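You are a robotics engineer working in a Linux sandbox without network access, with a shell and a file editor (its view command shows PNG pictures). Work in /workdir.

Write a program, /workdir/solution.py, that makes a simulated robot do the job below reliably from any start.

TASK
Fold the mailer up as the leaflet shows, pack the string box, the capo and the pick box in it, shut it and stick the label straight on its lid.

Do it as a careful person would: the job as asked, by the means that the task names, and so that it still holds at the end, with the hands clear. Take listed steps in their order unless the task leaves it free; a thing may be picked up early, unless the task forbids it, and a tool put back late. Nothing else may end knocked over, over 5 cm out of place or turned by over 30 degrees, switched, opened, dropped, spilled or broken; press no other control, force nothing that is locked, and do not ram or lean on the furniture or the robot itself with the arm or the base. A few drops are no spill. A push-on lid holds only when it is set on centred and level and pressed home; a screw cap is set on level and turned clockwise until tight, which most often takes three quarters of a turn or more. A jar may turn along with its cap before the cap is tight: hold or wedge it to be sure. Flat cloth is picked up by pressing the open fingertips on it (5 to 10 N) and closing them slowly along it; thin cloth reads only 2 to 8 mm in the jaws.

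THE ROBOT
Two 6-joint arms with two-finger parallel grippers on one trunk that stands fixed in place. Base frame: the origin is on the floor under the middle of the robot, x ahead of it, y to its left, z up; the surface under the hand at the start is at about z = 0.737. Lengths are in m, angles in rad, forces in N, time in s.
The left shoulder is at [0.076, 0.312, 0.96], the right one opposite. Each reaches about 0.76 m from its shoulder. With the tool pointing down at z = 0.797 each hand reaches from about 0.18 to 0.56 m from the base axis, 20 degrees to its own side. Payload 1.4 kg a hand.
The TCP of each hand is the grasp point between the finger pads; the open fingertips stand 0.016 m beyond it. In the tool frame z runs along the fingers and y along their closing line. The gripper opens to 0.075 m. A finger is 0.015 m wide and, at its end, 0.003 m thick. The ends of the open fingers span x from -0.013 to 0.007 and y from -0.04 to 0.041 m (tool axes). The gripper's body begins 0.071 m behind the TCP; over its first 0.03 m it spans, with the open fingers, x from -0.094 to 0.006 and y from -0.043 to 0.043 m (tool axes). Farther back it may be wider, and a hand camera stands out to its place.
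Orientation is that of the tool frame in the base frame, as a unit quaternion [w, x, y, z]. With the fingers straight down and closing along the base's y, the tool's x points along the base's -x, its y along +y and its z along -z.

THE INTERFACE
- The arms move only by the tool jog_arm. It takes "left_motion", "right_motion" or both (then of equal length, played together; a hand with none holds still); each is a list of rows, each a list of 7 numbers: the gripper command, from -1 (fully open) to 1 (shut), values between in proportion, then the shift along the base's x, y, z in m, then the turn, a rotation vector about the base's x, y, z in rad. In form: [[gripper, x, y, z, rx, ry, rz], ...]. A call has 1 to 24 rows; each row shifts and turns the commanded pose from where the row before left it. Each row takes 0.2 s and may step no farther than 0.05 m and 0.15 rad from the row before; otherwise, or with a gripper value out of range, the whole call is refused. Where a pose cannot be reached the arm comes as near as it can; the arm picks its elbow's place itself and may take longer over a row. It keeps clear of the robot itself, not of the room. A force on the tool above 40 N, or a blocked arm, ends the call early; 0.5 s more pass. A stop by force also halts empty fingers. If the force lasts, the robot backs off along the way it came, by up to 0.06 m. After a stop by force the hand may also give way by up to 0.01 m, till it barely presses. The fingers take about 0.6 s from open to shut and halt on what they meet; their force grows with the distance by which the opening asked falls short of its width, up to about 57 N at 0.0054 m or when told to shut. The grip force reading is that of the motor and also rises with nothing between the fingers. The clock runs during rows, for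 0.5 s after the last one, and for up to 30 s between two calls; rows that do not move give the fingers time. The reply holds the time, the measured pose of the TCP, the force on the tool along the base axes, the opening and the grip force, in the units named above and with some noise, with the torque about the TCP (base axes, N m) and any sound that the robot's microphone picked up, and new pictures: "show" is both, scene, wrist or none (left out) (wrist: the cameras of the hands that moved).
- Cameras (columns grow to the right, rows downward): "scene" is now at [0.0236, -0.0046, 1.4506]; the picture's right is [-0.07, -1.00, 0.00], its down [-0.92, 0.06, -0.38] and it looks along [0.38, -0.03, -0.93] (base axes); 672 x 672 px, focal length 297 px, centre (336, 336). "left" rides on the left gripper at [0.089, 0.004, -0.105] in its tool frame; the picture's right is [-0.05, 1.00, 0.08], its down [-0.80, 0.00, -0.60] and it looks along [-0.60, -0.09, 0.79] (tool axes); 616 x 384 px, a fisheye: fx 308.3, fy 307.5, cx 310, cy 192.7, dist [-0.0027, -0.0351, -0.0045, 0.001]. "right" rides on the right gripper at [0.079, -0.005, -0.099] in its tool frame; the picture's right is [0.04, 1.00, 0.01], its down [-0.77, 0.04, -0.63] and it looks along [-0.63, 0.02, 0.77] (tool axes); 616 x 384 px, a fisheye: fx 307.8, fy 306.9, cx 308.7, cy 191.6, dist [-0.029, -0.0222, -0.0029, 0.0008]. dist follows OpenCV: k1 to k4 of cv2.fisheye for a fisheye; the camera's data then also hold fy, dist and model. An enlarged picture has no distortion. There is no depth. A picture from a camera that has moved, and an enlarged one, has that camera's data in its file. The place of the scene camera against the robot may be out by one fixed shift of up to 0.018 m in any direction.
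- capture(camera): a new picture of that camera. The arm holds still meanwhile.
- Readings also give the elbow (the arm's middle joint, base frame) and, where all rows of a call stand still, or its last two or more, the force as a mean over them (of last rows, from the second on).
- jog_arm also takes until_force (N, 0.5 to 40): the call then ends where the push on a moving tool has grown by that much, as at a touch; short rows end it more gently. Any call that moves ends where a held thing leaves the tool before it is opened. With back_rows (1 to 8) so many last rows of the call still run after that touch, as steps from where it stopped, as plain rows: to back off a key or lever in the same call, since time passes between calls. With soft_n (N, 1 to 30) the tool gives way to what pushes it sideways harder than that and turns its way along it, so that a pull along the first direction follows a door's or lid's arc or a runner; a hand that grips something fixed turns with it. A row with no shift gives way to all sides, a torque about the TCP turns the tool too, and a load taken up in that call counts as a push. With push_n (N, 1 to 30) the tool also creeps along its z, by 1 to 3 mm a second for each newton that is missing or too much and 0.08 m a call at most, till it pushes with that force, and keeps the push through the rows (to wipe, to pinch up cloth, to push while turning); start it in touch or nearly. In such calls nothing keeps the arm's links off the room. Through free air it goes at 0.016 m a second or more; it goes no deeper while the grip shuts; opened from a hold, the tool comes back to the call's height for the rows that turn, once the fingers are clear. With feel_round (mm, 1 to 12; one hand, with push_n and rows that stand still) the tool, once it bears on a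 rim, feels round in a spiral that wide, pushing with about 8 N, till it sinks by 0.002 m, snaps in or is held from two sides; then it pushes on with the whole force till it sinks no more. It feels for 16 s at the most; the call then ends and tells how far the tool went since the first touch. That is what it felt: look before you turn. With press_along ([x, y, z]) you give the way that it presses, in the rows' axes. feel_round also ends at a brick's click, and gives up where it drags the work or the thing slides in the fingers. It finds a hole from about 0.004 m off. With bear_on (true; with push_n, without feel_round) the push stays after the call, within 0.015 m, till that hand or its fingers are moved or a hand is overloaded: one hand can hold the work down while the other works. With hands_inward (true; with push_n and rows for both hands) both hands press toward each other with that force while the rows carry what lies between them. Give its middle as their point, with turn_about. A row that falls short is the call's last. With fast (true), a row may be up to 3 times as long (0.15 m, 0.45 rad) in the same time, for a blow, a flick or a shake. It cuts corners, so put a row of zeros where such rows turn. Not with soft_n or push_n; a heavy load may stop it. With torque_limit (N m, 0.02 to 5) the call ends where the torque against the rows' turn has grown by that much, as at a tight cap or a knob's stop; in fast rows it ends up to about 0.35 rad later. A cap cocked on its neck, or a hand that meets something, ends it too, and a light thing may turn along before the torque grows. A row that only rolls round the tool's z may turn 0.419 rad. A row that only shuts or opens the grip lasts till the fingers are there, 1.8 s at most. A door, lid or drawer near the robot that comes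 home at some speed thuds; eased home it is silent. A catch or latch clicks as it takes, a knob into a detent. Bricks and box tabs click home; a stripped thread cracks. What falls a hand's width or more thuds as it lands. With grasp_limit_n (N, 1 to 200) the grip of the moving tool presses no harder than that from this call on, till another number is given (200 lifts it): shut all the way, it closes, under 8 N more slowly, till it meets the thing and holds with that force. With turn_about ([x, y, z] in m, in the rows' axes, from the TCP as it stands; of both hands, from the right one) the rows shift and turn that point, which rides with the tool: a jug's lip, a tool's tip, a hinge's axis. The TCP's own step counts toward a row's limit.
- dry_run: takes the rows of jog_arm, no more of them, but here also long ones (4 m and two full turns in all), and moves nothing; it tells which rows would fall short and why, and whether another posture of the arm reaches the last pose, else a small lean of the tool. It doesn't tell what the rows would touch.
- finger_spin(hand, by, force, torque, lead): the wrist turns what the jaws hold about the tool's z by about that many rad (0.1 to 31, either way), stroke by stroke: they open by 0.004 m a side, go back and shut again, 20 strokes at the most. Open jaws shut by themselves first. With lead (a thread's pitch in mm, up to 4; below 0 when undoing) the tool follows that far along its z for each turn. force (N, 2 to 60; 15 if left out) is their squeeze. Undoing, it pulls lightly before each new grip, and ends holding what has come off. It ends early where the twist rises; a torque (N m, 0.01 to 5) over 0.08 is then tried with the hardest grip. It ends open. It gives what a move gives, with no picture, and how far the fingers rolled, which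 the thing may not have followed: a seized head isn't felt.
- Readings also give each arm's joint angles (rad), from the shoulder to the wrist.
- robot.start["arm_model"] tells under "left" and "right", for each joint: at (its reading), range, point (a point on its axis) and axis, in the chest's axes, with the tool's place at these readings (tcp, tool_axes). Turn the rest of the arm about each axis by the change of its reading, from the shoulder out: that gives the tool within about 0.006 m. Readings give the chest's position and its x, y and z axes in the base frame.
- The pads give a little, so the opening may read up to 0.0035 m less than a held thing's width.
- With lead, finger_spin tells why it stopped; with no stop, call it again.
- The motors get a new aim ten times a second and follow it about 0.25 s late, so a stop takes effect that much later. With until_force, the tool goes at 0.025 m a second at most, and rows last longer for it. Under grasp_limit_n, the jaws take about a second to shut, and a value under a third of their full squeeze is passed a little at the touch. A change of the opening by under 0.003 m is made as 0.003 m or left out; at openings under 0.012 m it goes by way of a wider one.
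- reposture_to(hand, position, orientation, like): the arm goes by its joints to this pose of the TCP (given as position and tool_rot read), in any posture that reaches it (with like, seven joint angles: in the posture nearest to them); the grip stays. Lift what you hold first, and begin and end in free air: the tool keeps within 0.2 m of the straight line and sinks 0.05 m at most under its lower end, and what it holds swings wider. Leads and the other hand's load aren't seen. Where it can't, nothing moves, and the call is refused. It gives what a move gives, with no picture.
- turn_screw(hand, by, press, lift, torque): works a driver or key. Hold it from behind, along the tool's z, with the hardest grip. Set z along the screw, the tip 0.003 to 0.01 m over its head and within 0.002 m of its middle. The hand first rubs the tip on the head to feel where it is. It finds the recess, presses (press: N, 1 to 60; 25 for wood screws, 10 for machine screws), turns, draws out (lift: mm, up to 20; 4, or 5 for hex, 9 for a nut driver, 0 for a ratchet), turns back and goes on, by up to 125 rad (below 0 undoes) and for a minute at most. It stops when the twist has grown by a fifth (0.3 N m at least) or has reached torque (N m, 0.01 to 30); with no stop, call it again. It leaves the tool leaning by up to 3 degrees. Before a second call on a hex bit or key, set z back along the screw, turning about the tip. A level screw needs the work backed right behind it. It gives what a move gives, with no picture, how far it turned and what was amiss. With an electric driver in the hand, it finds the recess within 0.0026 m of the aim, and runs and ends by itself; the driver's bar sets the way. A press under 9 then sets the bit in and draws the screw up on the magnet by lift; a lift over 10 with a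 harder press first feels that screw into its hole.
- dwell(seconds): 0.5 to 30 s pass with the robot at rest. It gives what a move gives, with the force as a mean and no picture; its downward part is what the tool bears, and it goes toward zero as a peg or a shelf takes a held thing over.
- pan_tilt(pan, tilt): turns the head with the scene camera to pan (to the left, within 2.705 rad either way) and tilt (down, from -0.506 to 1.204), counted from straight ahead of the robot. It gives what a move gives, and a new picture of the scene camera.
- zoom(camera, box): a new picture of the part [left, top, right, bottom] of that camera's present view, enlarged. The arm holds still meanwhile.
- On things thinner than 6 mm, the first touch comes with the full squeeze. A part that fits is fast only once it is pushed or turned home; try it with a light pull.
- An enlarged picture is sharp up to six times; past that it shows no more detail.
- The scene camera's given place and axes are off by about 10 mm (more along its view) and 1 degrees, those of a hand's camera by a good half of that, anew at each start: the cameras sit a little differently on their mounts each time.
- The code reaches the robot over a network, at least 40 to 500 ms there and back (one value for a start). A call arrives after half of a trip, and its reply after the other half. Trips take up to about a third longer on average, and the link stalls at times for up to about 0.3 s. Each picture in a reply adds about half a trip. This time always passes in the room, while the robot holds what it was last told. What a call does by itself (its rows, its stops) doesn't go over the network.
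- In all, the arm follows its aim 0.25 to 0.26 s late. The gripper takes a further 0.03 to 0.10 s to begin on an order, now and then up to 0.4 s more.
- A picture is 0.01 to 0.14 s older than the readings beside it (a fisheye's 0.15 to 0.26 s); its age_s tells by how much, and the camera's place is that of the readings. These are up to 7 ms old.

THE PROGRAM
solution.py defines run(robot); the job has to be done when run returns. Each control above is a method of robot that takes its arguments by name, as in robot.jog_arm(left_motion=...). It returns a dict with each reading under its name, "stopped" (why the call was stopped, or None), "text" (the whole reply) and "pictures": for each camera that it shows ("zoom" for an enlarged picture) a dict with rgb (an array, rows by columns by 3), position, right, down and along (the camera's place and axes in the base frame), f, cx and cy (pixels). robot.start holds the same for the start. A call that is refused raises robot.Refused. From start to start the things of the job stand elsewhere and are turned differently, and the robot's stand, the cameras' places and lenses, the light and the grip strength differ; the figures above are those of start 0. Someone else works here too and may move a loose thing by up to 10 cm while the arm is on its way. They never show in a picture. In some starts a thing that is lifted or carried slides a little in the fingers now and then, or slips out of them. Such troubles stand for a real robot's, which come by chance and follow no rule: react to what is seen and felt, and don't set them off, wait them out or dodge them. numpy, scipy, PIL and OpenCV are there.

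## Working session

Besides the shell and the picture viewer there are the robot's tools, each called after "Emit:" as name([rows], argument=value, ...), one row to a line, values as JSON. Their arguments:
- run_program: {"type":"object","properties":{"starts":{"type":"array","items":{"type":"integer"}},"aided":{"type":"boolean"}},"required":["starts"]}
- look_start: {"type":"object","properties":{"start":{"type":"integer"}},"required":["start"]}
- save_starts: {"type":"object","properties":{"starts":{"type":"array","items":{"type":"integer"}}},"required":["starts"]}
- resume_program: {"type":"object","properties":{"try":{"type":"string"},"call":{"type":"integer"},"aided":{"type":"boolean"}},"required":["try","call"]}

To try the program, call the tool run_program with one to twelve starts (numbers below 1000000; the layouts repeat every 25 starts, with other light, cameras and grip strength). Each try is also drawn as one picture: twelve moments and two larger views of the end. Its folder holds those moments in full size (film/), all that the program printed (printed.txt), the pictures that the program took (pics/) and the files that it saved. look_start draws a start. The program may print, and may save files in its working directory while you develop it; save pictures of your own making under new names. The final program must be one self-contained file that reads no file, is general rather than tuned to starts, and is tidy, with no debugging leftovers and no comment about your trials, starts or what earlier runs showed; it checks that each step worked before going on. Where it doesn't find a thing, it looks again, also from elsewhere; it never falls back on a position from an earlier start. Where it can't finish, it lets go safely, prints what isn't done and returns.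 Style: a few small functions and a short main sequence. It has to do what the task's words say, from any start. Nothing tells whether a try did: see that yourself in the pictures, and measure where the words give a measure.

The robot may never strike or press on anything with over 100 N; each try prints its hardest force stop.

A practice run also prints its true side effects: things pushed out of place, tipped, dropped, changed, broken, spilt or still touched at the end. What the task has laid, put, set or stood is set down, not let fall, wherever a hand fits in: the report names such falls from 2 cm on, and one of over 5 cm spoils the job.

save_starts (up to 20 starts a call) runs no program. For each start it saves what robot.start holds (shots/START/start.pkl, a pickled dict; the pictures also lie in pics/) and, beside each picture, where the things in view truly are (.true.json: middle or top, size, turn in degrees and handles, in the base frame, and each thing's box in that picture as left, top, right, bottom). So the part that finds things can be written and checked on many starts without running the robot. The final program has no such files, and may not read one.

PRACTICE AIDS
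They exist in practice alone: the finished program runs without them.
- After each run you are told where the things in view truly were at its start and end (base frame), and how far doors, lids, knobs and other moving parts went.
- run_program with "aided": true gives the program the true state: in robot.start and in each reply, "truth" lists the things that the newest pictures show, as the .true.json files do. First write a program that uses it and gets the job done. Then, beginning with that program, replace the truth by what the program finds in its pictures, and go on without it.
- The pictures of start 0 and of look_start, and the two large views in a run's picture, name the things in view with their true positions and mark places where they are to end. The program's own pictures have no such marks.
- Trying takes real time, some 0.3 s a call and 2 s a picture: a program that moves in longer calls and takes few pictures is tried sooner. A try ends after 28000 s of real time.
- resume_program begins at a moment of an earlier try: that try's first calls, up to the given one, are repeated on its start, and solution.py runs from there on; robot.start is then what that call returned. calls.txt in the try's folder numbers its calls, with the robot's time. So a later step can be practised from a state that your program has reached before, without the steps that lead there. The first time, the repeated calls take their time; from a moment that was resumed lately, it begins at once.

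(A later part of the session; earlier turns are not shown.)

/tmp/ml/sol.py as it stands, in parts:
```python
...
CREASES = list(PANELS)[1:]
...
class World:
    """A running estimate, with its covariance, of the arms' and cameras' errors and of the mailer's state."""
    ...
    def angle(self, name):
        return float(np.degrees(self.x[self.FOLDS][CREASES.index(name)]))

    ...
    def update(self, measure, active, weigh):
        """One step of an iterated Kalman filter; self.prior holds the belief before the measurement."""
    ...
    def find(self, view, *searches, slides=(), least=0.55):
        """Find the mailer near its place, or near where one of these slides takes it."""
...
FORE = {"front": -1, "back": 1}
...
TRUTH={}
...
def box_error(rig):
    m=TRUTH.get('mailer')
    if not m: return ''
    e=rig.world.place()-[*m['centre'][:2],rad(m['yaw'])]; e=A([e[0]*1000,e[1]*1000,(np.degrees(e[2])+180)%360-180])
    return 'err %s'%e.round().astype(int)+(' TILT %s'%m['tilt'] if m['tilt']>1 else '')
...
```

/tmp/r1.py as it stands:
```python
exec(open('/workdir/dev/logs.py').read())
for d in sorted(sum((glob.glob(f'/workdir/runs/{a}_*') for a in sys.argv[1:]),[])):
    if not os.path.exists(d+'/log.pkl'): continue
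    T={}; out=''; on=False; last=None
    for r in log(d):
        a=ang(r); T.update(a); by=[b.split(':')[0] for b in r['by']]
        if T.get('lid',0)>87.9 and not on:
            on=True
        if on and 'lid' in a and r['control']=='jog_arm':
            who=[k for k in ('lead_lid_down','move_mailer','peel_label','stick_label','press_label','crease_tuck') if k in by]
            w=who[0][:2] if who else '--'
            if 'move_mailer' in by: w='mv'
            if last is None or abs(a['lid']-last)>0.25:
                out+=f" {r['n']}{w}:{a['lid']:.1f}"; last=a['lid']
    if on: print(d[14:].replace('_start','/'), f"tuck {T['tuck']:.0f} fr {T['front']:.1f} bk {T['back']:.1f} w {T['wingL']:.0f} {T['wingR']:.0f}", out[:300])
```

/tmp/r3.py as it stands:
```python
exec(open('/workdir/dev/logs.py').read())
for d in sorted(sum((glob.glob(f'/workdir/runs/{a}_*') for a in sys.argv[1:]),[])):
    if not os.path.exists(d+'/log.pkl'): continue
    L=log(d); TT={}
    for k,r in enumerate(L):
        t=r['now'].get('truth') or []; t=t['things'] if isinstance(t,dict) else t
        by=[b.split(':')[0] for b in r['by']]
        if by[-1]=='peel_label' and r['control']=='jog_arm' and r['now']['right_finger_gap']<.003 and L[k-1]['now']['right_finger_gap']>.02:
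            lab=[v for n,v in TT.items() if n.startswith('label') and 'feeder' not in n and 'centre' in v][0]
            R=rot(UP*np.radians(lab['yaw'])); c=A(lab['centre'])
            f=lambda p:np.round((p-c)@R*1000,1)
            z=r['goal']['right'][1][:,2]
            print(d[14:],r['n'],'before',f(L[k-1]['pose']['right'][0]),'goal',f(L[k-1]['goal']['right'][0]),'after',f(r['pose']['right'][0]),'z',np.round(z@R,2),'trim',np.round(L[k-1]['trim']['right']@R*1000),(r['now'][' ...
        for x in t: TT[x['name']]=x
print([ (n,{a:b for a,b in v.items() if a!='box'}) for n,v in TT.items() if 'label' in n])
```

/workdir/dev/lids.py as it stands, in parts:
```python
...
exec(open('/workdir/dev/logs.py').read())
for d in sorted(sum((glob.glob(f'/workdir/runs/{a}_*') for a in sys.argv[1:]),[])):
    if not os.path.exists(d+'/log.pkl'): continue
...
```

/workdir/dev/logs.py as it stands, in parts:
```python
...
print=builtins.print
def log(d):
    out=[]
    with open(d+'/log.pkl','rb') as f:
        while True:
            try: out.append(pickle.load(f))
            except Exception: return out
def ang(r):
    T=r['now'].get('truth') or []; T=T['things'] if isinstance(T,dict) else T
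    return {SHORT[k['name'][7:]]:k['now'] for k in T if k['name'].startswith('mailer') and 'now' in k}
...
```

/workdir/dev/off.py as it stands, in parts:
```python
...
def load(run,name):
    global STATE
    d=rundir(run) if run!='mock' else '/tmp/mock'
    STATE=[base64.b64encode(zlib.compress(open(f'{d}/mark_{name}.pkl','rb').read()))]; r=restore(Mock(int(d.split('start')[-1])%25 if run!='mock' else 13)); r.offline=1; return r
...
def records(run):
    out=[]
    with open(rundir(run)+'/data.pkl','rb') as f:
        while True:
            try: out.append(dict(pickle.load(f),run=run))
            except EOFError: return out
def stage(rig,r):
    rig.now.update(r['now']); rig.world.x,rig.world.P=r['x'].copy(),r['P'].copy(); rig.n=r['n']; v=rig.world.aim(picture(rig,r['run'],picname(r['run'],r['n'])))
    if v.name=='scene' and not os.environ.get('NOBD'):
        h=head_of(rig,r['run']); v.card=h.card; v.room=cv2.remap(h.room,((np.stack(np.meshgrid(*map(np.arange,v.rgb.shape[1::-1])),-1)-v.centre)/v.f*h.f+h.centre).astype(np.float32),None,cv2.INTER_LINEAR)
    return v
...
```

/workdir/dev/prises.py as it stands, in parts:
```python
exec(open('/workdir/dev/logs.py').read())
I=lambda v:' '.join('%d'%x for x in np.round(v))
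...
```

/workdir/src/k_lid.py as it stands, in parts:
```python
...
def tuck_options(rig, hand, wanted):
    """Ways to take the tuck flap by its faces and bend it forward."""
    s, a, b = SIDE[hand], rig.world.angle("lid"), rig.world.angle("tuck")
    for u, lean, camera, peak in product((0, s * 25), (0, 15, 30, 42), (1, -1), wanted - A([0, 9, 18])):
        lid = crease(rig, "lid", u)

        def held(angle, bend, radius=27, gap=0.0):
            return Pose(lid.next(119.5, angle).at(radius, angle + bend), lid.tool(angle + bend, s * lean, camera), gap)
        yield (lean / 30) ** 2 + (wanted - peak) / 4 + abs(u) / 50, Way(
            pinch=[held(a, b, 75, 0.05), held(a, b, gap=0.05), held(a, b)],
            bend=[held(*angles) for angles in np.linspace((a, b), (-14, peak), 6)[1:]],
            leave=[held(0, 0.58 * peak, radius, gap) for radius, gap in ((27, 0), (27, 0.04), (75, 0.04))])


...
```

```bash
cd /workdir && ./tr 125_start100 | cut -c1-200; python3 dev/lids.py 125 | cut -c1-250; python3 /tmp/r1.py 125; python3 /tmp/r3.py 125 | head -3 | cut -c1-250; tail -2 runs/125_start100/trace.txt
```

```text
614 - lid's tuck flap 0
625 peak err [-5 0 1] TILT 5 back=90 bearR=90 fearR=90 innerR=97 lid=-2 outerR=90 topR=82 tuck=80 wingL=84 wingR=87
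626 done F3/11 err [-5 1 1] front=89 lid=1 tuck=45
631 - shutting the lid 0
652 peak err [-5 0 -1] lid=25 tuck=142
653 done F6/11 err [-5 0 -1] lid=16 tuck=82
658 flush False lid None ~17
658 - shutting the lid 1
673 ! stopped in row 4 (left hand): the held thing left the tool; the commanded pose is now the []
684 peak err [19 -1 -2] back=91 fearL=90 innerL=87 lid=91 outerL=90 topL=93 tuck=89 wingL=88 wingR=89
685 done F13/2 err [19 -1 -2] 
689 look (0.345 0.001 -88) topL=93~84
690 flush True lid None ~122
691 look (0.345 0.001 -88) topL=93~84
692 flush True lid None ~90
694 - sticking the label on 0
694 here inf -> goal (0.45 -0.00 -82) dislike 6
694 MOVE to (0.450 -0.000 -82) 
702 done F5/5 err [4 3 0] bearL=90
729 done F7/2 
735 flush True lid None ~90
748 label seen (array([20. , 2.2, 57. ]), np.float64(0.3)) true (array([19.7, 3. , 54. ]), 0.0)
750 flush True lid None ~90
750 END ok t=1457 real 348 cpu 21 MB 216
752 after 20 s 
125/100 640 crea 1/45 4/46 7/51 10/56 14/59 20/59 23/69 26/78 33/90(4) 36/108(4) 35/117(4) 25/142(4) 16/82(4) => 16/82
125/100 659 lead 16/82 18/88 19/106 24/122 30/122 35/123 39/123 44/123 49/122(-3) 52/122(-5) 52/138(-8) 48/138(-7) 54/139(-3) 57/137(-3) 64/136(-3) 70/136(-3) 74/124(-4) 79/118(-4) 74/100(-11) 81/97(-19) 88/91(-19) 91/89(-19) 91/89(-19) => 91/89
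125/100 tuck 88 fr 89.3 bk 91.2 w 88 89  683le:88.4 684le:90.8
125_start100 713 before [ -2.7 -28.7   4.7] goal [ -2.3 -29.7   4.3] after [ -0.6 -22.1  10.7] z [ 0.   0.8 -0.6] trim [-0.  1. -1.] 
[('label', {'name': 'label', 'centre': [0.453, -0.022, 0.793], 'size': [0.06, 0.09, 0.0], 'yaw': -81.0, 'tilt': 2, 'foot_top_z': [0.791, 0.795]}), ('label feeder', {'name': 'label feeder', 'centre': [0.522, -0.356, 0.775], 'size': [0.12, 0.118, 0.075
750 END ok t=1457 real 348 cpu 21 MB 216
752     after 20 s  err [0 1 0]
```

```bash
cd /workdir && sed -i 's/(-14, peak)/(-6, peak)/' src/k_lid.py && sed -n '/^def ear_options/,$p' src/h_walls.py; ./tr 124_start122 225 470 | cut -c1-200
```

```text
225 done F30/24 err [-3 0 0] fearL=-0 front=84
229 - back wall 0
268 done F16/29 err [-2 9 0] back=161 bearL=-39 bearR=-39
272 look (0.413 0.003 -105) bearR=-39~24
273 look (0.413 0.003 -105) bearR=-39~35
273 - squaring the mailer up 0
273 MOVE to (0.430 -0.040 -98) 
284 done F16/14 err [-5 6 -1] 
288 look (0.437 -0.043 -97) bearR=-39~45
288 done F1/2 
289 look (0.437 -0.043 -97) bearR=-39~45
289 - left front ear in 0
299 peak back=94 fearL=169 front=78
300 done F2/17 fearL=96
304 look (0.441 -0.041 -97) bearR=-39~42
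304 - left back ear in 0
304 plan 36 77s l[-132 -1 66] t32@-140 c@-27 | r[58 -4 21] t43@-53 c@-91
314 peak err [-5 4 2] back=91
315 done F2/18 err [-5 4 2] 
320 look (0.447 -0.041 -98) bearR=-39~48
320 - left back ear in 1
320 here 44 -> goal (0.43 -0.08 -82) dislike 2
320 MOVE to (0.430 -0.080 -82) 
331 done F12/20 err [ 1 6 -4] 
336 look (0.428 -0.089 -77) bearR=-39~80
336 plan 14 81s l[-119 109 69] t16@180 c@-122 | r[58 -4 21] t43@-43 c@-111
347 peak back=88 bearL=172
348 done F2/18 bearL=101
353 look (0.430 -0.088 -76) bearR=-39~112
353 - right front ear in 0
364 peak fearR=166
365 done F20/3 fearR=94 front=76
369 look (0.431 -0.088 -76) bearR=-39~112
369 - right back ear in 0
369 here 58 -> goal (0.45 -0.06 -82) dislike 4
369 MOVE to (0.450 -0.060 -82) 
380 done F18/14 err [0 3 0] 
384 look (0.449 -0.061 -82) bearR=-39~107
384 plan 49 175s r[130 -7 62] t40@-40 c@-136 | l[-40 -4 21] t30@-128 c@-162
396 peak back=92 fearR=104
397 done F22/3 fearR=94
401 - right back ear in 1
401 here 55 -> goal (0.39 -0.10 -82) dislike 7
401 MOVE to (0.390 -0.100 -82) 
410 done F14/13 err [6 9 0] 
414 look (0.383 -0.108 -81) front=77~66
414 plan 18 80s r[118 107 72] t8@20 c@-59 | l[-40 -4 21] t30@-99 c@-133
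425 ! stopped in row 6 (right hand): the arm was blocked (hand on something outside); the comman ['the right forearm leant on something, up to 16 N']
425 right back ear in: an arm was held up on its way
426 ! ['the right forearm leant on something, up to 9 N']
426 done F21/3 err [12 -3 7] back=90 bearR=4
433 - right back ear in 2
433 plan 37 76s r[165 89 63] t32@20 c@-52 | l[-40 -4 21] t30@-89 c@-89
443 ! stopped in row 3 (right hand): the arm was blocked; the commanded pose is now the measured ['the right forearm leant on something, up to 13 N']
443 right back ear in: an arm was held up on its way
444 done F21/2 err [ 4 -2 2] 
451 - right back ear in 3
451 here 128 -> goal (0.43 -0.08 -82) dislike 2
451 MOVE to (0.430 -0.080 -82) 
462 done F12/23 err [-7 0 0] 
466 plan 25 109s r[149 84 69] t16@-20 c@-118 | l[-25 -4 21] t30@-99 c@-99
```

```bash
cd /workdir && cat src/h_walls.py
```

```text
# ---------------------------------------------------------------- front and back walls

FORE = {"front": -1, "back": 1}
FINGER_EDGES = np.concatenate([np.linspace(b[k], b[k + 4], 12) for b in hand_blocks(0)[:2] for k in range(12)])


def prise_way(hinge, radius, angle, lean, camera, grip):
    """One finger's pad presses on a flat panel's cut edge and takes it up by friction."""
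    R = hinge.tool(84, lean, camera)
    finger = R[:, 1] * np.sign(R[:, 1] @ hinge.flat) * 0.025 - UP * 0.006 * abs(np.sin(rad(lean)))

    def pose(r, a, height, inward=0.0, lift=0.0):
        return Pose(hinge.at(radius + r, a) + UP * (height - CARD / 2) / 1000 - finger, R, 0.05,
                    lift * hinge.along(a + 90) - inward * hinge.along(a))
    return [pose(7, 0, 22), pose(4, 0, 4), pose(4, 0, -4), pose(4, 0, -2, 0, -3.5), pose(-1, 0, -2, grip, -3.5), pose(-1, 0, 7, grip, 1)] + [
        pose(-1, a, 0, grip, 1) for a in (*range(17, angle, 13), angle)]


def prise(rig, hand, way):
    """Take a flat panel up by its edge. A finger that slips over the edge shoots inward."""
    grip = way[4].force * LEVEL
    rig.move({hand: way[:2]}, step=0.012)
    rig.settle(hand, within=0.0012)
    rig.push(hand, way[2:4], step=0.004)
    rig.push(hand, way[4:5], step=0.004, wait=2)
    rig.push(hand, way[5:6], step=0.004)
    if -rig.miss(hand) @ unit(grip) > 0.004 + 0.0006 * np.linalg.norm(grip):
        rig.push(hand, way[:1], step=0.012)
        raise Trouble("a flap does not come up from the table")
    rig.push(hand, way[6:], step=0.01, wait=7)
    rig.trim[hand] *= 0


def pinch(rig, hand, way, step=0.012):
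    rig.move({hand: way}, step=step, wait=4, grasp_limit_n=200)
    if rig.gap(hand) < 0.001:
        raise Trouble("the fingers close on nothing")


def bear_down(rig, hand):
    """Press on till a hand is as low as it is meant to be, and give the crease time to set."""
    for _ in range(4):
        rig.trim[hand] += 1.5 * np.clip(rig.miss(hand), -0.005, 0) * UP
        rig.move({hand: [rig.goal[hand]]})
    rig.call("dwell", seconds=3)
    rig.trim[hand] *= 0


def sweeping(hinge, radius, angle, R, depth, out, force=0.0):
    """The pose in which shut fingers push a panel round its crease, reaching behind it by depth past the edge that faces out."""
    hull = FINGER_EDGES @ R.T * 1000
    behind = hull[hull @ out < depth] @ hinge.along(angle + 90)
    return Pose(hinge.at(radius, angle, -behind.max()), R, 0.0, force * hinge.along(angle + 90))


def side_leans(rig, hand, tilts, ways):
    """Tool axes for a hand that leans toward its own side of the mailer, or by these ways round from there toward the front."""
    s = SIDE[hand]
    return A([leaning(rig.way(s * np.cos(way), -np.sin(way)), tilt, -s * roll) for tilt, way, roll in product(tilts, rad(ways), range(-80, 121, 20))])


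def best_chains(leans, stages):
    """The cheapest ways to lean through the stages of a push, given each lean's cost at each, with little turning in between."""
    turning = 8 * (3 - np.einsum("aij,bij->ab", leans, leans))
    total, chains = np.zeros(len(leans)), np.zeros((len(leans), 0), int)
    for costs in stages:
        chains = np.c_[chains[(total + turning).argmin(1)], :len(leans)]
        total = (total + turning).min(1) + np.minimum(costs, 1000)
    return chains[total.argsort()[:25]]


def tip_options(rig, wall):
    """Ways to prise a left ear up, take it by its faces, tip its wall up with it and press it flat again."""
    name, f = wall[0] + "earL", FORE[wall]
    hinge, edge, ear = crease(rig, wall, 0), crease(rig, name, 82 * f), crease(rig, name, 87 * f)
    for slant, lean, camera, lift in product((-8, 0, 8), (-24, -12, 0, 12, 24), (1, -1), (44, 54)):
        R, up = ear.tool(56, lean, camera), prise_way(edge, 57.2, 56, slant, camera, 3.5)
        under = [ear.pushing(r, 0, R, 0.07).moved(UP * h) for r, h in ((70, 0.03), (63, 0.004), (45, 0.004))]
        grip = Pose(ear.at(25, 56), R)
        top = hinge.turned(grip, lift)
        down = [Pose(rig.at(-u, f * v, w), up[0].R) for u, v, w in ((128, 58, 70), (132, 64, 30), (138, 69, 4))]
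        lying = rig.world.angle(name) < 12
        yield (slant / 5) ** 2 + abs(lean) / 20 + (54 - lift) / 5, Way(
            prise=up * lying, off=[up[-1].eased(rig.way(-1, 0, 1) * 0.015)] * lying + under[:1], pinch=under[1:] + [grip],
            lift=[hinge.turned(grip, lift / 2), top], leave=[top.back(0.045, gap=0.04), down[0]], flatten=down[1:] + [down[2].moved(force=-2 * UP)])


def tip_wall(rig, wall):
    world, ear = rig.world, wall[0] + "earL"
    spots = [(abs(u - 10) / 30 + (50 - v) / 20, u, FORE[wall] * v) for u in (-10, 20, 50, 80) for v in (30, 48)]
    way = set_to(rig, FOR_WALLS, LEFT, lambda: ((tip_options(rig, wall), world.card([ear, wall, "outerL"])),
                                                (pin_options(rig, spots, 12), world.card(**{wall: 54}))))
    if way.prise:
        prise(rig, LEFT, way.prise)
    rig.push(LEFT, way.off, step=0.015)
    pinch(rig, LEFT, way.pinch, 0.01)
    rig.move({LEFT: way.lift}, step=0.008, turn=0.08, wait=14)
    rig.move({LEFT: [way.lift[-1].moved(gap=0.04)]}, wait=1)
    rig.move({LEFT: way.leave}, step=0.025)
    rig.move({LEFT: way.flatten}, step=0.012, wait=5)
    rig.move({LEFT: way.flatten[::-1]}, step=0.015)
    world.expect(**{wall: 18, ear: 9})


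def front_options(rig):
    """Ways to push the front wall up and over with one open finger."""
    angles = np.linspace(rig.world.angle("front"), 160, 11)
    for u, lean, camera, first in product((26, 45), (-30, -15, 0, 15, 30), (1, -1), (62, 72)):
        wall = crease(rig, "front", -u)
        push = [wall.pushing(55, a, wall.tool(np.interp(a, (20, 110), (first, 90)), lean, camera), 0.035, 12, 4.5 * (a > angles[0])) for a in angles]
        near = [push[0].moved(rig.way(0, -1) * 0.012 + UP * h) for h in (0.045, 0)]
        yield (lean / 25) ** 2 + (first - 62 + u - 26) / 10, Way(near=near, push=push)


def fold_front(rig):
    world = rig.world
    spots = [(abs(u - 10) / 30 + abs(v - 10) / 20, u, v) for u in (-10, 15, 40) for v in (10, 25)]
    way = set_to(rig, FOR_WALLS, LEFT, lambda: ((front_options(rig), world.card(["front", "fearL", "fearR"])),
                                                (pin_options(rig, spots, 18), world.card(front=145))))
    rig.move({LEFT: way.near}, step=0.015)
    rig.track(LEFT, way.push)
    bear_down(rig, LEFT)
    upright = min(way.push, key=lambda pose: abs(rig.local(pose.p)[1] + 48))
    back = [pose.eased() for pose in way.push[::-1] if rig.local(pose.p)[1] >= rig.local(upright.p)[1]]
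    rig.push(LEFT, back + [upright.eased(UP * 0.04)], step=0.015)
    world.expect(front=85)


def lid_raise_options(rig):
    """Ways to take the lid, and the back wall with it, up by a finger behind its wing."""
    start, table = rig.world.angle("back"), rig.at(0, 0, 3)[2]
    for near, far, tilt, first in product((-0.6, -0.35, -0.1), (-0.1, 0.1), (60, 70), (54, 64)):
        push = []
        for angle in (start - 3, *np.linspace(start + 10, 106, 6)):
            toward, lean, u, radius, force = (np.interp(angle, (start, 45, 70, 100), values) for values in (
                (near, near / 2, far, far), (first, 80, 75, tilt), (113, 110, 103, 96), (130, 130, 125, 120), (0, 2, 2, 2)))
            pose = sweeping(crease(rig, "back", -u), radius, angle, tilted(rig, (-1, toward), lean, (0, -1)), 133 - u, rig.way(-1, 0), force)
            push.append(pose.moved(UP * max(0, table - pose.p[2])))
        yield (64 - first) / 5 - 2 * near - 4 * far, Way(
            near=[push[0].moved(rig.way(-1, 0, 0.8) * 0.06), push[0].moved(rig.way(-1, 0, 0.2) * 0.03), push[0]], push=push[1:],
            leave=[push[-2].eased(), push[-4].eased(), push[-4].eased(rig.way(-1, 0) * 0.055)])


def raise_lid(rig):
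    world = rig.world
    spots = [((u / 35) ** 2 + abs(v - 10) / 20, u, v) for u in (20, 55, 85, 130) for v in (10, -15)]
    way = set_to(rig, FOR_WALLS, LEFT, lambda: ((lid_raise_options(rig), world.card(["back", "lid", "tuck", "wingL", "bearL"])),
                                                (pin_options(rig, spots, 20), world.card(back=106))))
    rig.move({LEFT: way.near}, step=0.015)
    rig.move({LEFT: way.push}, step=0.015, wait=18)
    rig.move({LEFT: way.leave}, step=0.025)
    world.expect(back=55)


def lid_over_options(rig):
    """Ways to lay the standing lid over the floor, by a finger that slides from behind its tuck flap down to the wall, and to let it up again."""
    start, out, leans = rig.world.angle("back"), rig.way(-1, 0), side_leans(rig, LEFT, range(10, 81, 10), range(-45, 46, 15))
    stages = [(start - 5, 190, 56), ((start + 80) / 2, 190, 56), (90, 185, 56), (103, 170, 56), (113, 145, 56), (121, 115, 54), (127, 85, 50),
              (132, 60, 45), (141, 58, 45), (151, 58, 45), (162, 58, 45), (125, 62, 50), (112, 105, 56), (98, 150, 56), (78, 185, 56)]
    poses = [[sweeping(wall, radius, angle, R, 27, out, 1.5 * angle / radius * (k > 0)) for R in leans]
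             for k, (angle, radius, u) in enumerate(stages) for wall in [crease(rig, "back", -u)]]
    costs = A([rig.rate(LEFT, [(0, [pose]) for pose in stage], rig.world.card(stages=1, back=angle, lid=3))[0] for stage, (angle, _, _) in zip(poses, stages)])
    for chain in best_chains(leans, costs):
        way = [stage[k] for stage, k in zip(poses, chain)]
        yield costs[range(len(chain)), chain].mean(), Way(
            near=[way[0].moved(out * 0.05), way[0]], push=way[1:3], press=way[3:11],
            leave=[pose.eased() for pose in way[9:7:-1] + way[11:]] + [way[-1].eased(out * 0.05)])


def lay_lid_over(rig):
    world = rig.world
    spots = [(abs(u - 186) / 15 + abs(v) / 20, u, v) for u in (175, 186, 200) for v in (0, -25)]
    way = set_to(rig, FOR_WALLS, LEFT, lambda: ((lid_over_options(rig), world.card(["back", "lid", "tuck", "wingL", "wingR", "bearL", "bearR"])),
                                                (pin_options(rig, spots, 24), world.card(back=156))))
    rig.move({LEFT: way.near}, step=0.015)
    rig.move({LEFT: way.push}, step=0.02)
    rig.track(LEFT, way.press)
    bear_down(rig, LEFT)
    rig.push(LEFT, way.leave, step=0.02)
    world.expect(back=88)


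def raise_wall(rig, wall, least):
    """Card springs back, so a wall is folded nearly flat over the floor to stay upright."""
    def step(_):
        if rig.world.angle(wall) < 10:
            tip_wall(rig, wall)
        elif wall == "front":
            fold_front(rig)
        elif rig.world.angle(wall) < 40:
            raise_lid(rig)
        else:
            lay_lid_over(rig)

    def stands(tries):
        look(rig, {wall: np.arange(0, 106, 1.5)}, {wall[0] + "earL": range(0, 50, 4)})
        return rig.world.angle(wall) > least - 1.5 * tries
    if rig.world.angle(wall) < least:
        persist(rig, f"raising the {wall} wall", step, stands, 8)
```

```bash
cd /workdir && cat > /tmp/r7.py <<'E'
exec(open('/workdir/dev/logs.py').read())
for d in sorted(sum((glob.glob(f'/workdir/runs/{a}_*') for a in sys.argv[1:]),[])):
    if not os.path.exists(d+'/log.pkl'): continue
    T={}; low={}; first={}
    for r in log(d):
        a=ang(r); T.update(a); by=[b.split(':')[0] for b in r['by']]
        for e in ('fearL','fearR','bearL','bearR'):
            if e in a and a[e]<low.get(e,(-12,))[0]: low[e]=(round(a[e]),r['n'],by[-2][:8]+'/'+by[-1][:6],round(T['front' if e[0]=='f' else 'back']))
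            if e not in first and max(T.get(k,0) for k in('fearL','fearR','bearL','bearR'))>100:
                first[e]=(round(T[e]),round(np.degrees(r['x'][World.FOLDS][CREASES.index(e)])))
    print(d[14:].replace('_start','/'),' '.join(f"{e}:{first[e][0]}~{first[e][1]}" for e in first if e!='fearL' and (abs(first[e][0])>5 or abs(first[e][1])>9)),' '.join(f"{e}{v}" for e,v in low.items()).replace("'",""))
E
python3 /tmp/r7.py 121 124 | cut -c1-250
```

```text
121/54 fearR:-15~-14 bearL:-11~-11 bearR:-18~-19 fearL(-33, 204, fold_fro/bear_d, 148) fearR(-32, 204, fold_fro/bear_d, 148) bearL(-38, 259, lay_lid_/bear_d, 150) bearR(-37, 259, lay_lid_/bear_d, 150)
121/60 fearR:-34~-34 bearL:-26~-27 bearR:-28~-28 fearL(-69, 193, fold_fro/bear_d, 158) fearR(-69, 193, fold_fro/bear_d, 158) bearL(-53, 242, lay_lid_/bear_d, 155) bearR(-54, 242, lay_lid_/bear_d, 155)
121/61 fearR:-34~-34 bearL:-6~-6 bearR:-15~-15 fearL(-71, 193, fold_fro/bear_d, 159) fearR(-71, 193, fold_fro/bear_d, 159) bearL(-32, 236, lay_lid_/bear_d, 149) bearR(-31, 240, lay_lid_/bear_d, 149)
121/67 fearR:-40~-40 bearL:-16~-17 bearR:-22~-23 fearL(-72, 350, fold_fro/bear_d, 159) fearR(-72, 350, fold_fro/bear_d, 159) bearL(-43, 401, lay_lid_/bear_d, 152) bearR(-31, 398, lay_lid_/bear_d, 149)
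121/69 fearR:-37~-38 bearR:-13~-13 fearL(-71, 212, fold_fro/bear_d, 158) fearR(-71, 212, fold_fro/bear_d, 158) bearL(-29, 259, lay_lid_/bear_d, 148) bearR(-28, 255, lay_lid_/bear_d, 148)
121/71 fearR:-34~-34 bearL:-34~-34 bearR:-34~-35 fearL(-69, 198, fold_fro/bear_d, 158) fearR(-69, 198, fold_fro/bear_d, 158) bearL(-63, 258, lay_lid_/bear_d, 157) bearR(-58, 255, lay_lid_/bear_d, 156)
121/72 fearR:-7~-6 bearR:-7~-7 fearL(-16, 236, fold_fro/track, 142) fearR(-18, 245, fold_fro/bear_d, 143) bearL(-20, 290, lay_lid_/bear_d, 144) bearR(-18, 290, lay_lid_/bear_d, 144)
121/77 fearR:-13~-13 bearL:-15~-15 bearR:-21~-21 fearL(-29, 206, fold_fro/bear_d, 147) fearR(-28, 206, fold_fro/bear_d, 147) bearL(-41, 282, lay_lid_/bear_d, 151) bearR(-42, 281, lay_lid_/bear_d, 151)
121/84 fearR:-25~-24 bearL:-34~-35 bearR:-35~-36 fearL(-52, 215, fold_fro/bear_d, 153) fearR(-51, 215, fold_fro/bear_d, 153) bearL(-62, 279, lay_lid_/track, 157) bearR(-35, 289, step/lay_li, 157)
121/89 fearR:-13~-13 bearL:-35~-36 bearR:-36~-37 fearL(-30, 226, fold_fro/bear_d, 147) fearR(-29, 226, fold_fro/bear_d, 147) bearL(-64, 283, lay_lid_/bear_d, 158) bearR(-36, 287, step/lay_li, 158)
121/90 fearR:-37~-37 bearL:-30~-31 bearR:-30~-31 fearL(-71, 197, fold_fro/bear_d, 159) fearR(-71, 197, fold_fro/bear_d, 159) bearL(-58, 253, lay_lid_/bear_d, 156) bearR(-57, 253, lay_lid_/bear_d, 156)
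121/99 fearR:-38~-38 bearL:-14~-15 bearR:-20~-21 fearL(-72, 257, fold_fro/bear_d, 159) fearR(-72, 257, fold_fro/bear_d, 159) bearL(-41, 329, lay_lid_/bear_d, 151) bearR(-42, 330, lay_lid_/bear_d, 151)
124/100 fearR:-32~-33 bearR:-14~-15 fearL(-69, 233, fold_fro/bear_d, 158) fearR(-69, 233, fold_fro/bear_d, 158) bearL(-31, 277, lay_lid_/bear_d, 148) bearR(-30, 281, lay_lid_/bear_d, 148)
124/101 fearR:-17~-17 fearL(-38, 291, fold_fro/bear_d, 149) fearR(-38, 291, fold_fro/bear_d, 149) bearL(-18, 337, lay_lid_/bear_d, 143) bearR(-15, 336, lay_lid_/bear_d, 143)
124/102 fearR:-13~-14 bearL:-21~-21 bearR:-26~-25 fearL(-28, 212, fold_fro/bear_d, 146) fearR(-28, 213, fold_fro/bear_d, 146) bearL(-47, 262, lay_lid_/bear_d, 153) bearR(-47, 262, lay_lid_/bear_d, 153)
124/103 fearR:-34~-34 bearL:-35~106 bearR:-35~-36 fearL(-69, 217, fold_fro/bear_d, 158) fearR(-69, 217, fold_fro/bear_d, 158) bearL(-64, 273, lay_lid_/bear_d, 158) bearR(-35, 428, set_to/view, 86)
124/105 fearR:-18~-19 bearL:-13~-12 bearR:-19~-19 fearL(-52, 262, fold_fro/bear_d, 153) fearR(-52, 262, fold_fro/bear_d, 153) bearL(-39, 312, lay_lid_/bear_d, 150) bearR(-19, 313, step/lay_li, 150)
124/106 fearR:-13~-13 bearR:-12~-13 fearL(-29, 230, fold_fro/bear_d, 147) fearR(-28, 230, fold_fro/bear_d, 147) bearL(-27, 273, lay_lid_/track, 147) bearR(-27, 278, lay_lid_/bear_d, 147)
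124/107 fearR:-13~-13 bearL:-32~-33 bearR:-32~-33 fearL(-28, 209, fold_fro/bear_d, 146) fearR(-28, 209, fold_fro/bear_d, 146) bearL(-66, 263, lay_lid_/bear_d, 159) bearR(-44, 262, lay_lid_/bear_d, 153)
124/109 fearR:-21~-21 bearL:-34~-34 bearR:-34~-34 fearL(-68, 216, fold_fro/bear_d, 158) fearR(-68, 216, fold_fro/bear_d, 158) bearL(-61, 271, lay_lid_/bear_d, 156) bearR(-34, 375, set_to/view, 85)
124/112 fearR:-13~-13 bearL:-40~96 bearR:-40~-41 fearL(-30, 194, fold_fro/bear_d, 147) fearR(-29, 194, fold_fro/bear_d, 147) bearL(-72, 270, lay_lid_/bear_d, 160) bearR(-51, 262, lay_lid_/track, 155)
124/113 fearR:-22~-22 bearR:-14~-15 fearL(-50, 216, fold_fro/bear_d, 152) fearR(-50, 216, fold_fro/bear_d, 152) bearL(-30, 266, lay_lid_/bear_d, 148) bearR(-30, 266, lay_lid_/bear_d, 148)
124/117 fearR:-8~-8 bearL:-6~-6 bearR:-16~-16 fearL(-21, 331, fold_fro/bear_d, 143) fearR(-19, 331, fold_fro/bear_d, 143) bearL(-32, 378, lay_lid_/bear_d, 149) bearR(-19, 368, lay_lid_/track, 145)
124/122 bearL:-39~99 bearR:-39~45 fearR(-15, 220, fold_fro/bear_d, 142) bearL(-74, 267, lay_lid_/bear_d, 161) bearR(-56, 265, lay_lid_/bear_d, 156)
```

```bash
cd /workdir && sed -n 1,62p src/i_sides.py
```

```text
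# ---------------------------------------------------------------- ears and side walls

def ear_options(rig, hand, wall, peak):
    """Ways to push an ear of a standing wall round with the shut fingertips, low down so that the wall is not bent back."""
    name, leans = wall[0] + "ear" + END[hand], side_leans(rig, hand, range(8, 65, 8), range(-60, 121, 20))
    ear, upward, card = crease(rig, name, 72 * FORE[wall]), crease(rig, wall, 0).along(rig.world.angle(wall)), rig.world.card([name], **{wall: 92})
    stages, angles = [], np.linspace(rig.world.angle(name) - 16, peak, 14)
    for k, angle in enumerate(angles):
        overhang = (ear.along(angle + 90) @ leans @ FINGER_EDGES[FINGER_EDGES[:, 2] > -0.045].T).max(1)
        dislikes = 2 * (1 + leans[:, 2, 2]) + short(-overhang, -0.006, 0.003 if angle > 140 else 0.007)
        poses = [sweeping(ear, 43, angle, R, 35, upward).moved(UP * 0.006 * max(np.sin(rad(angle)), 0)) for R in leans]
        stages.append([(dislike, [pose.back(0.06), pose.back(0.03)] * (k == 0) + [pose]) for dislike, pose in zip(dislikes, poses)])
    for chain in best_chains(leans, [rig.rate(hand, stage, card)[0] for stage in stages]):
        dislikes, pushes = zip(*[stage[k] for stage, k in zip(stages, chain)])
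        push, flush = sum(pushes, []), 2 + (angles < 16).sum()
        yield sum(dislikes) / 4, Way(straighten=push[:flush], push=push[flush:],
                                     leave=[pose.moved(UP * 0.005) for pose in push[-2:-5:-1]] + [push[-4].back(0.06)])


def hold_for_side(rig, hand, force):
    """The plan by which the other hand holds the mailer while this one works at its side."""
    other = OTHER[hand]
    if rig.world.angle("outer" + END[other]) > 80:
        return wall_grip_options(rig, other, 22), rig.world.card(side_parts(other))
    return pin_options(rig, [(abs(u - 40) / 30, SIDE[other] * u, -4) for u in (25, 40, 58)], force), rig.world.card(lid=rig.world.angle("lid") + 8)


def fold_ear(rig, hand, wall):
    world, ear = rig.world, wall[0] + "ear" + END[hand]

    def step(tries):
        way = set_to(rig, FOR_SIDES, hand, lambda: ((ear_options(rig, hand, wall, 170 + 4 * tries), world.card([ear])), hold_for_side(rig, hand, 16)))
        rig.move({hand: way.straighten}, step=0.015, wait=9)
        rig.move({hand: way.push}, step=0.012, wait=10 + 10 * tries)
        rig.move({hand: way.leave}, step=0.02)
        world.expect(**{ear: 90})

    def is_in(tries):
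        look(rig, {ear: range(-30, 121, 3)})
        return world.angle(ear) > 82 - 3 * tries
    persist(rig, f"folding the {hand} {wall} ear in", step, is_in)


def side_lift_options(rig, hand):
    """Ways to loosen a side flap from the table, curl it up, bend its inner wall over, take that by the faces and lift the outer wall with it."""
    s, outer = SIDE[hand], crease(rig, "outer" + END[hand], -8)
    lying = rig.world.angle("top" + END[hand]) < 20
    for slant, lean, camera in product((-8, 0, 8), (0, 12, 24, 32), (s, -s)):
        def held(angle, direction, radius=25, gap=0.0, force=0.0):
            return Pose(outer.next(55, angle).at(radius, direction), outer.tool(direction, s * lean, camera), gap, force * outer.along(angle + 90))

        def behind(direction, radius=59.6, overlap=16, angle=0, gap=0.0, force=0.0):
            return outer.next(55, angle).pushing(radius, direction, outer.tool(72, s * lean, camera), gap, overlap, force)
        up = prise_way(outer, 114.6, 20, slant, camera, 11)[:6] + [
            prise_way(outer.next(55, 7), 59.6, a, np.interp(a, (20, 80), (slant, s * lean)), camera, grip)[-1]
            for a, grip in ((10, 9), (30, 7), (48, 5.5), (65, 4.5), (80, 3.5), (93, 2.5))]
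        yield (slant / 5) ** 2 + lean / 20, Way(
            loosen=prise_way(outer, 114.6, 8, slant, camera, 5) * lying, prise=up * lying, catch=[held(0, 80, 30, 0.05), held(0, 80, 30)] * lying,
            under=[held(0, 80, 30, 0.06)] * lying + [held(0, 80, 80, 0.06), behind(55, 82, 0), behind(30, 82, 0), behind(9, 69, 0), behind(26, overlap=15)],
            bend=[behind(a, angle=lift, force=1.8) for a, lift in ((45, 7), (75, 7), (100, 6), (120, 4), (140, 1), (155, 0), (168, 0))],
            over=[behind(a) for a in (150, 120, 90, 60)] + [held(0, 80, 80), held(0, 88, 75, 0.06), held(0, 88, gap=0.06)], pinch=[held(0, 88)],
            lift=[held(20, 94, force=4.5), held(42, 98, force=4.5), held(62, 102, force=4)],
```

```bash
cd /workdir && cat dev/ev.py | cut -c1-300; grep -n "def record" -A4 dev/dbg.py | cut -c1-300; grep -n "@wrap(None,'look')" -A14 dev/dbg.py | cut -c1-300
```

```text
exec(open('/workdir/dev/off.py').read())
print=builtins.print
def drawn(rig,v,text=''):
    c=cv2.resize(rig.world.sketch(v),None,fx=2,fy=2); im=v.rgb.astype(float); a=c[...,1:].max(2)[...,None]/255*.55
    im=(im*(1-a)+a*np.where(c[...,1:2]>c[...,2:],[0,120,255],[0,255,0])).astype(np.uint8)
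    uv,g=v.marks
    for q in uv[~g]: cv2.circle(im,(int(q[0]+.5),int(q[1]+.5)),1,(255,0,0),-1)
    im=np.ascontiguousarray(im[70:590] if v.name=='scene' else im); cv2.putText(im,text,(5,im.shape[0]-10),0,.8,(255,255,0),2); return im
if __name__=='__main__':
  ims=[]
  for arg in sys.argv[1:]:
    run,*ns=arg.split(','); rig=load('102_start3',0) if not glob.glob(rundir(run)+'/mark_*') else load(run,min(int(f.split('_')[-1][:-4]) for f in glob.glob(rundir(run)+'/mark_*'))); w=rig.world; est=None
    for r in records(run):
        if r['searches'] is None or ns and str(r['n']) not in ns: continue
        v=stage(rig,r); w.locked=r.get('locked') or {k:w.angle(k)+(k in FORE) for k in CREASES if r['stage'] and any(abs(w.angle(k)-a)<1e-3 for a in(88,90,84,96)) and not any(k in c for c in r['searches']) and (k in FORE or w.angle('outer'+k[-1] if k[-1] in'LR' else 'lid')>80) and not any('outer'+k[
        r['searches']=[{k:range(-30,121,3) if 'ear' in k and max(a)>100 else a for k,a in c.items()} for c in r['searches']]; t=time.time(); ok=w.find(v,*r['searches']); TRUTH['mailer']=r['box']
        names=[k for c in r['searches'] for k in c]
        print(run[4:],r['n'],'%.2f'%v.share,box_error(rig),'%.1fs'%(time.time()-t),' '.join(f"{'*'*(k in names)}{k}={a:.0f}~{w.angle(k):.0f}" for k,a in r['angles'].items() if abs(a-w.angle(k))>6 and k not in w.locked),*[f"{k}~{w.angle(k):.0f}" for k in names if ns])
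        if ns: ims.append(drawn(rig,v,str(r['n'])))
  if ims: sheet(ims,3 if len(ims)>4 else 2,560 if len(ims)>4 else 672)
138:def record(rig,name,x0,searches,n=None):
139-    with open('data.pkl','ab') as f: pickle.dump(dict(n=n or rig.n,name=name,x=x0[0],P=x0[1],searches=searches,stage=rig.stage,now={k:v for k,v in rig.now.items() if k not in('pictures','truth','text')},angles=angles(),box=TRUTH.get('mailer'),after=rig.world.x.copy(),locked=dict(rig.world.locked
140-FMAX={h:0 for h in HANDS}
141-@wrap(Rig,'move')
142-def _(old,self,ways,*a,**k):
129:@wrap(None,'look')
130-def _(old,rig,*a):
131-    if MOCK(rig) and not hasattr(rig,'offline'): return
132-    x0=rig.world.x.copy(),rig.world.P.copy(); LOOKING.append(rig.n+1)
133-    try: old(rig,*a)
134-    finally:
135-        n=LOOKING.pop(); tell(rig,'look')
136-        if not MOCK(rig): record(rig,'zoom',x0,[{k:list(v) for k,v in c.items()} for c in a],n)
137-LOOKING=[]; CHEAT=False
138-def record(rig,name,x0,searches,n=None):
139-    with open('data.pkl','ab') as f: pickle.dump(dict(n=n or rig.n,name=name,x=x0[0],P=x0[1],searches=searches,stage=rig.stage,now={k:v for k,v in rig.now.items() if k not in('pictures','truth','text')},angles=angles(),box=TRUTH.get('mailer'),after=rig.world.x.copy(),locked=dict(rig.world.locked
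140-FMAX={h:0 for h in HANDS}
141-@wrap(Rig,'move')
142-def _(old,self,ways,*a,**k):
143-    old(self,ways,*a,**k)
```

```bash
cd /workdir && cat > /tmp/r8.py <<'E'
exec(open('/workdir/dev/logs.py').read())
for d in sorted(sum((glob.glob(f'/workdir/runs/{a}_*') for a in sys.argv[1:]),[])):
    run=d[14:]; rig=load(run,0); w=rig.world; out=''
    for r in records(run):
        if not r['searches']: continue
        wall=list(r['searches'][0])[0]
        if wall not in FORE or np.degrees(r['x'][World.FOLDS][CREASES.index(wall)])<60: continue
        v=stage(rig,r); w.locked=r['locked']; ears=[wall[0]+'ear'+e for e in 'LR']
        ok=w.find(v,r['searches'][0],*[{e:range(-42,15,4)} for e in ears],least=.53); TRUTH['mailer']=r['box']
        out+=f" | {'' if ok else '?'}{box_error(rig)[4:]} "+' '.join(f"{k}={r['angles'].get(k,-99):.0f}~{w.angle(k):.0f}" for k in [wall]+ears)
    print(run.replace('_start','/'),out,flush=True)
E
(OMP_NUM_THREADS=1 timeout 550 python3 /tmp/r8.py 121 > /tmp/o1 2>&1 & OMP_NUM_THREADS=1 timeout 550 python3 /tmp/r8.py 124 > /tmp/o2 2>&1; wait); cat /tmp/o1 /tmp/o2 | cut -c1-220
```

```text
121/54  | [-1  0  0] front=88~89 fearL=-99~-8 fearR=-15~-14 | [-1  0  0] back=-99~90 bearL=-99~-11 bearR=-99~-19
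121/60  | [-1 -1 -1] front=-99~93 fearL=-99~-34 fearR=-34~-35 | [-1  0 -1] back=-99~93 bearL=-99~-27 bearR=-99~-28
121/61  | [-1 -1  0] front=-99~93 fearL=-99~-33 fearR=-34~-34 | [-1 -1  0] back=-99~89 bearL=-99~-6 bearR=-99~-16
121/67  | [0 2 0] front=76~77 fearL=-99~8 fearR=-0~-2 | [0 1 0] front=94~96 fearL=-99~-39 fearR=-40~-40 | [0 1 0] back=-99~91 bearL=-99~-17 bearR=-99~-23
121/69  | [1 1 0] front=-99~94 fearL=-37~-39 fearR=-37~-37 | [1 0 0] back=-99~89 bearL=-4~-3 bearR=-99~-13
121/71  | [0 0 0] front=-99~93 fearL=-34~-35 fearR=-34~-35 | [0 0 0] back=-99~96 bearL=-99~-34 bearR=-99~-34
121/72  | [-1  0  0] front=-99~86 fearL=-99~-3 fearR=-7~-7 | [-1  1  0] back=-99~85 bearL=-99~-3 bearR=-7~-7
121/77  | [-1  0  0] front=-99~89 fearL=-4~-5 fearR=-13~-13 | [0 1 0] back=-99~91 bearL=-15~-15 bearR=-99~-21
121/84  | [-1  1  0] front=-99~91 fearL=-99~-26 fearR=-25~-24 | [-2  1  0] back=-99~96 bearL=-99~-35 bearR=-99~-36
121/89  | [-1  1  0] front=-99~88 fearL=-4~-5 fearR=-14~-13 | [0 1 0] back=-99~96 bearL=-99~-36 bearR=-99~-37 | [0 0 0] front=88~88 fearL=-4~-4 fearR=-99~-13
121/90  | [-1  0  0] front=-99~94 fearL=-99~-37 fearR=-37~-37 | [-1  0  0] back=-99~94 bearL=-99~-31 bearR=-99~-31
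121/99  | [-2  0  0] front=-99~94 fearL=-99~-38 fearR=-38~-38 | [-2  0  0] back=-99~91 bearL=-99~-15 bearR=-99~-21
124/100  | [0 0 1] front=-99~92 fearL=-99~-34 fearR=-99~-33 | [0 0 0] back=-99~89 bearL=-99~-6 bearR=-99~-14
124/101  | [-1  0  0] front=-99~89 fearL=-10~-11 fearR=-17~-17 | [0 0 0] back=-99~85 bearL=-99~-1 bearR=-99~2
124/102  | [0 1 0] front=-99~88 fearL=-3~-4 fearR=-13~-13 | [ 0  1 -1] back=-99~93 bearL=-99~-21 bearR=-99~-26 | [0 2 0] front=87~88 fearL=-99~-4 fearR=-13~-14
124/103  | [-1  1  0] front=-99~93 fearL=-34~-34 fearR=-34~-34 | [ 0  1 -1] back=-99~95 bearL=-35~-36 bearR=-99~-36
124/105  | [-1  0  0] front=-99~91 fearL=-99~-26 fearR=-24~-23 | [-1  0  0] back=-99~91 bearL=-99~-13 bearR=-99~-20 | [0 0 0] front=-99~91 fearL=-99~-19 fearR=-18~-19
124/106  | [ 1  1 -1] front=-99~88 fearL=-99~-5 fearR=-13~-12 | [1 1 0] back=-99~88 bearL=-99~-2 bearR=-99~-12
124/107  | [0 0 0] front=-99~88 fearL=-3~-4 fearR=-12~-12 | [0 0 1] back=-99~95 bearL=-99~-33 bearR=-99~-33
124/109  | [-1  1  0] front=-99~95 fearL=-99~-36 fearR=-36~-37 | [-2  1  0] back=-99~95 bearL=-99~-34 bearR=-99~-34
124/112  | [-1  0  0] front=-99~88 fearL=-4~-5 fearR=-13~-13 | [-1  0  0] back=-99~98 bearL=-99~-41 bearR=-99~-40
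124/113  | [-1  1  0] front=-99~91 fearL=-21~-23 fearR=-99~-22 | [0 1 0] back=-99~89 bearL=-99~-5 bearR=-99~-15
124/117  | [0 1 0] front=77~78 fearL=-99~8 fearR=-0~-2 | [-1  1  0] front=85~86 fearL=-99~-4 fearR=-8~-8 | [0 2 0] back=-99~89 bearL=-99~-6 bearR=-99~-16
124/122  | [0 1 0] front=-99~85 fearL=-99~-1 fearR=-1~-2 | [0 1 1] back=-99~97 bearL=-99~-41 bearR=-39~-39
```

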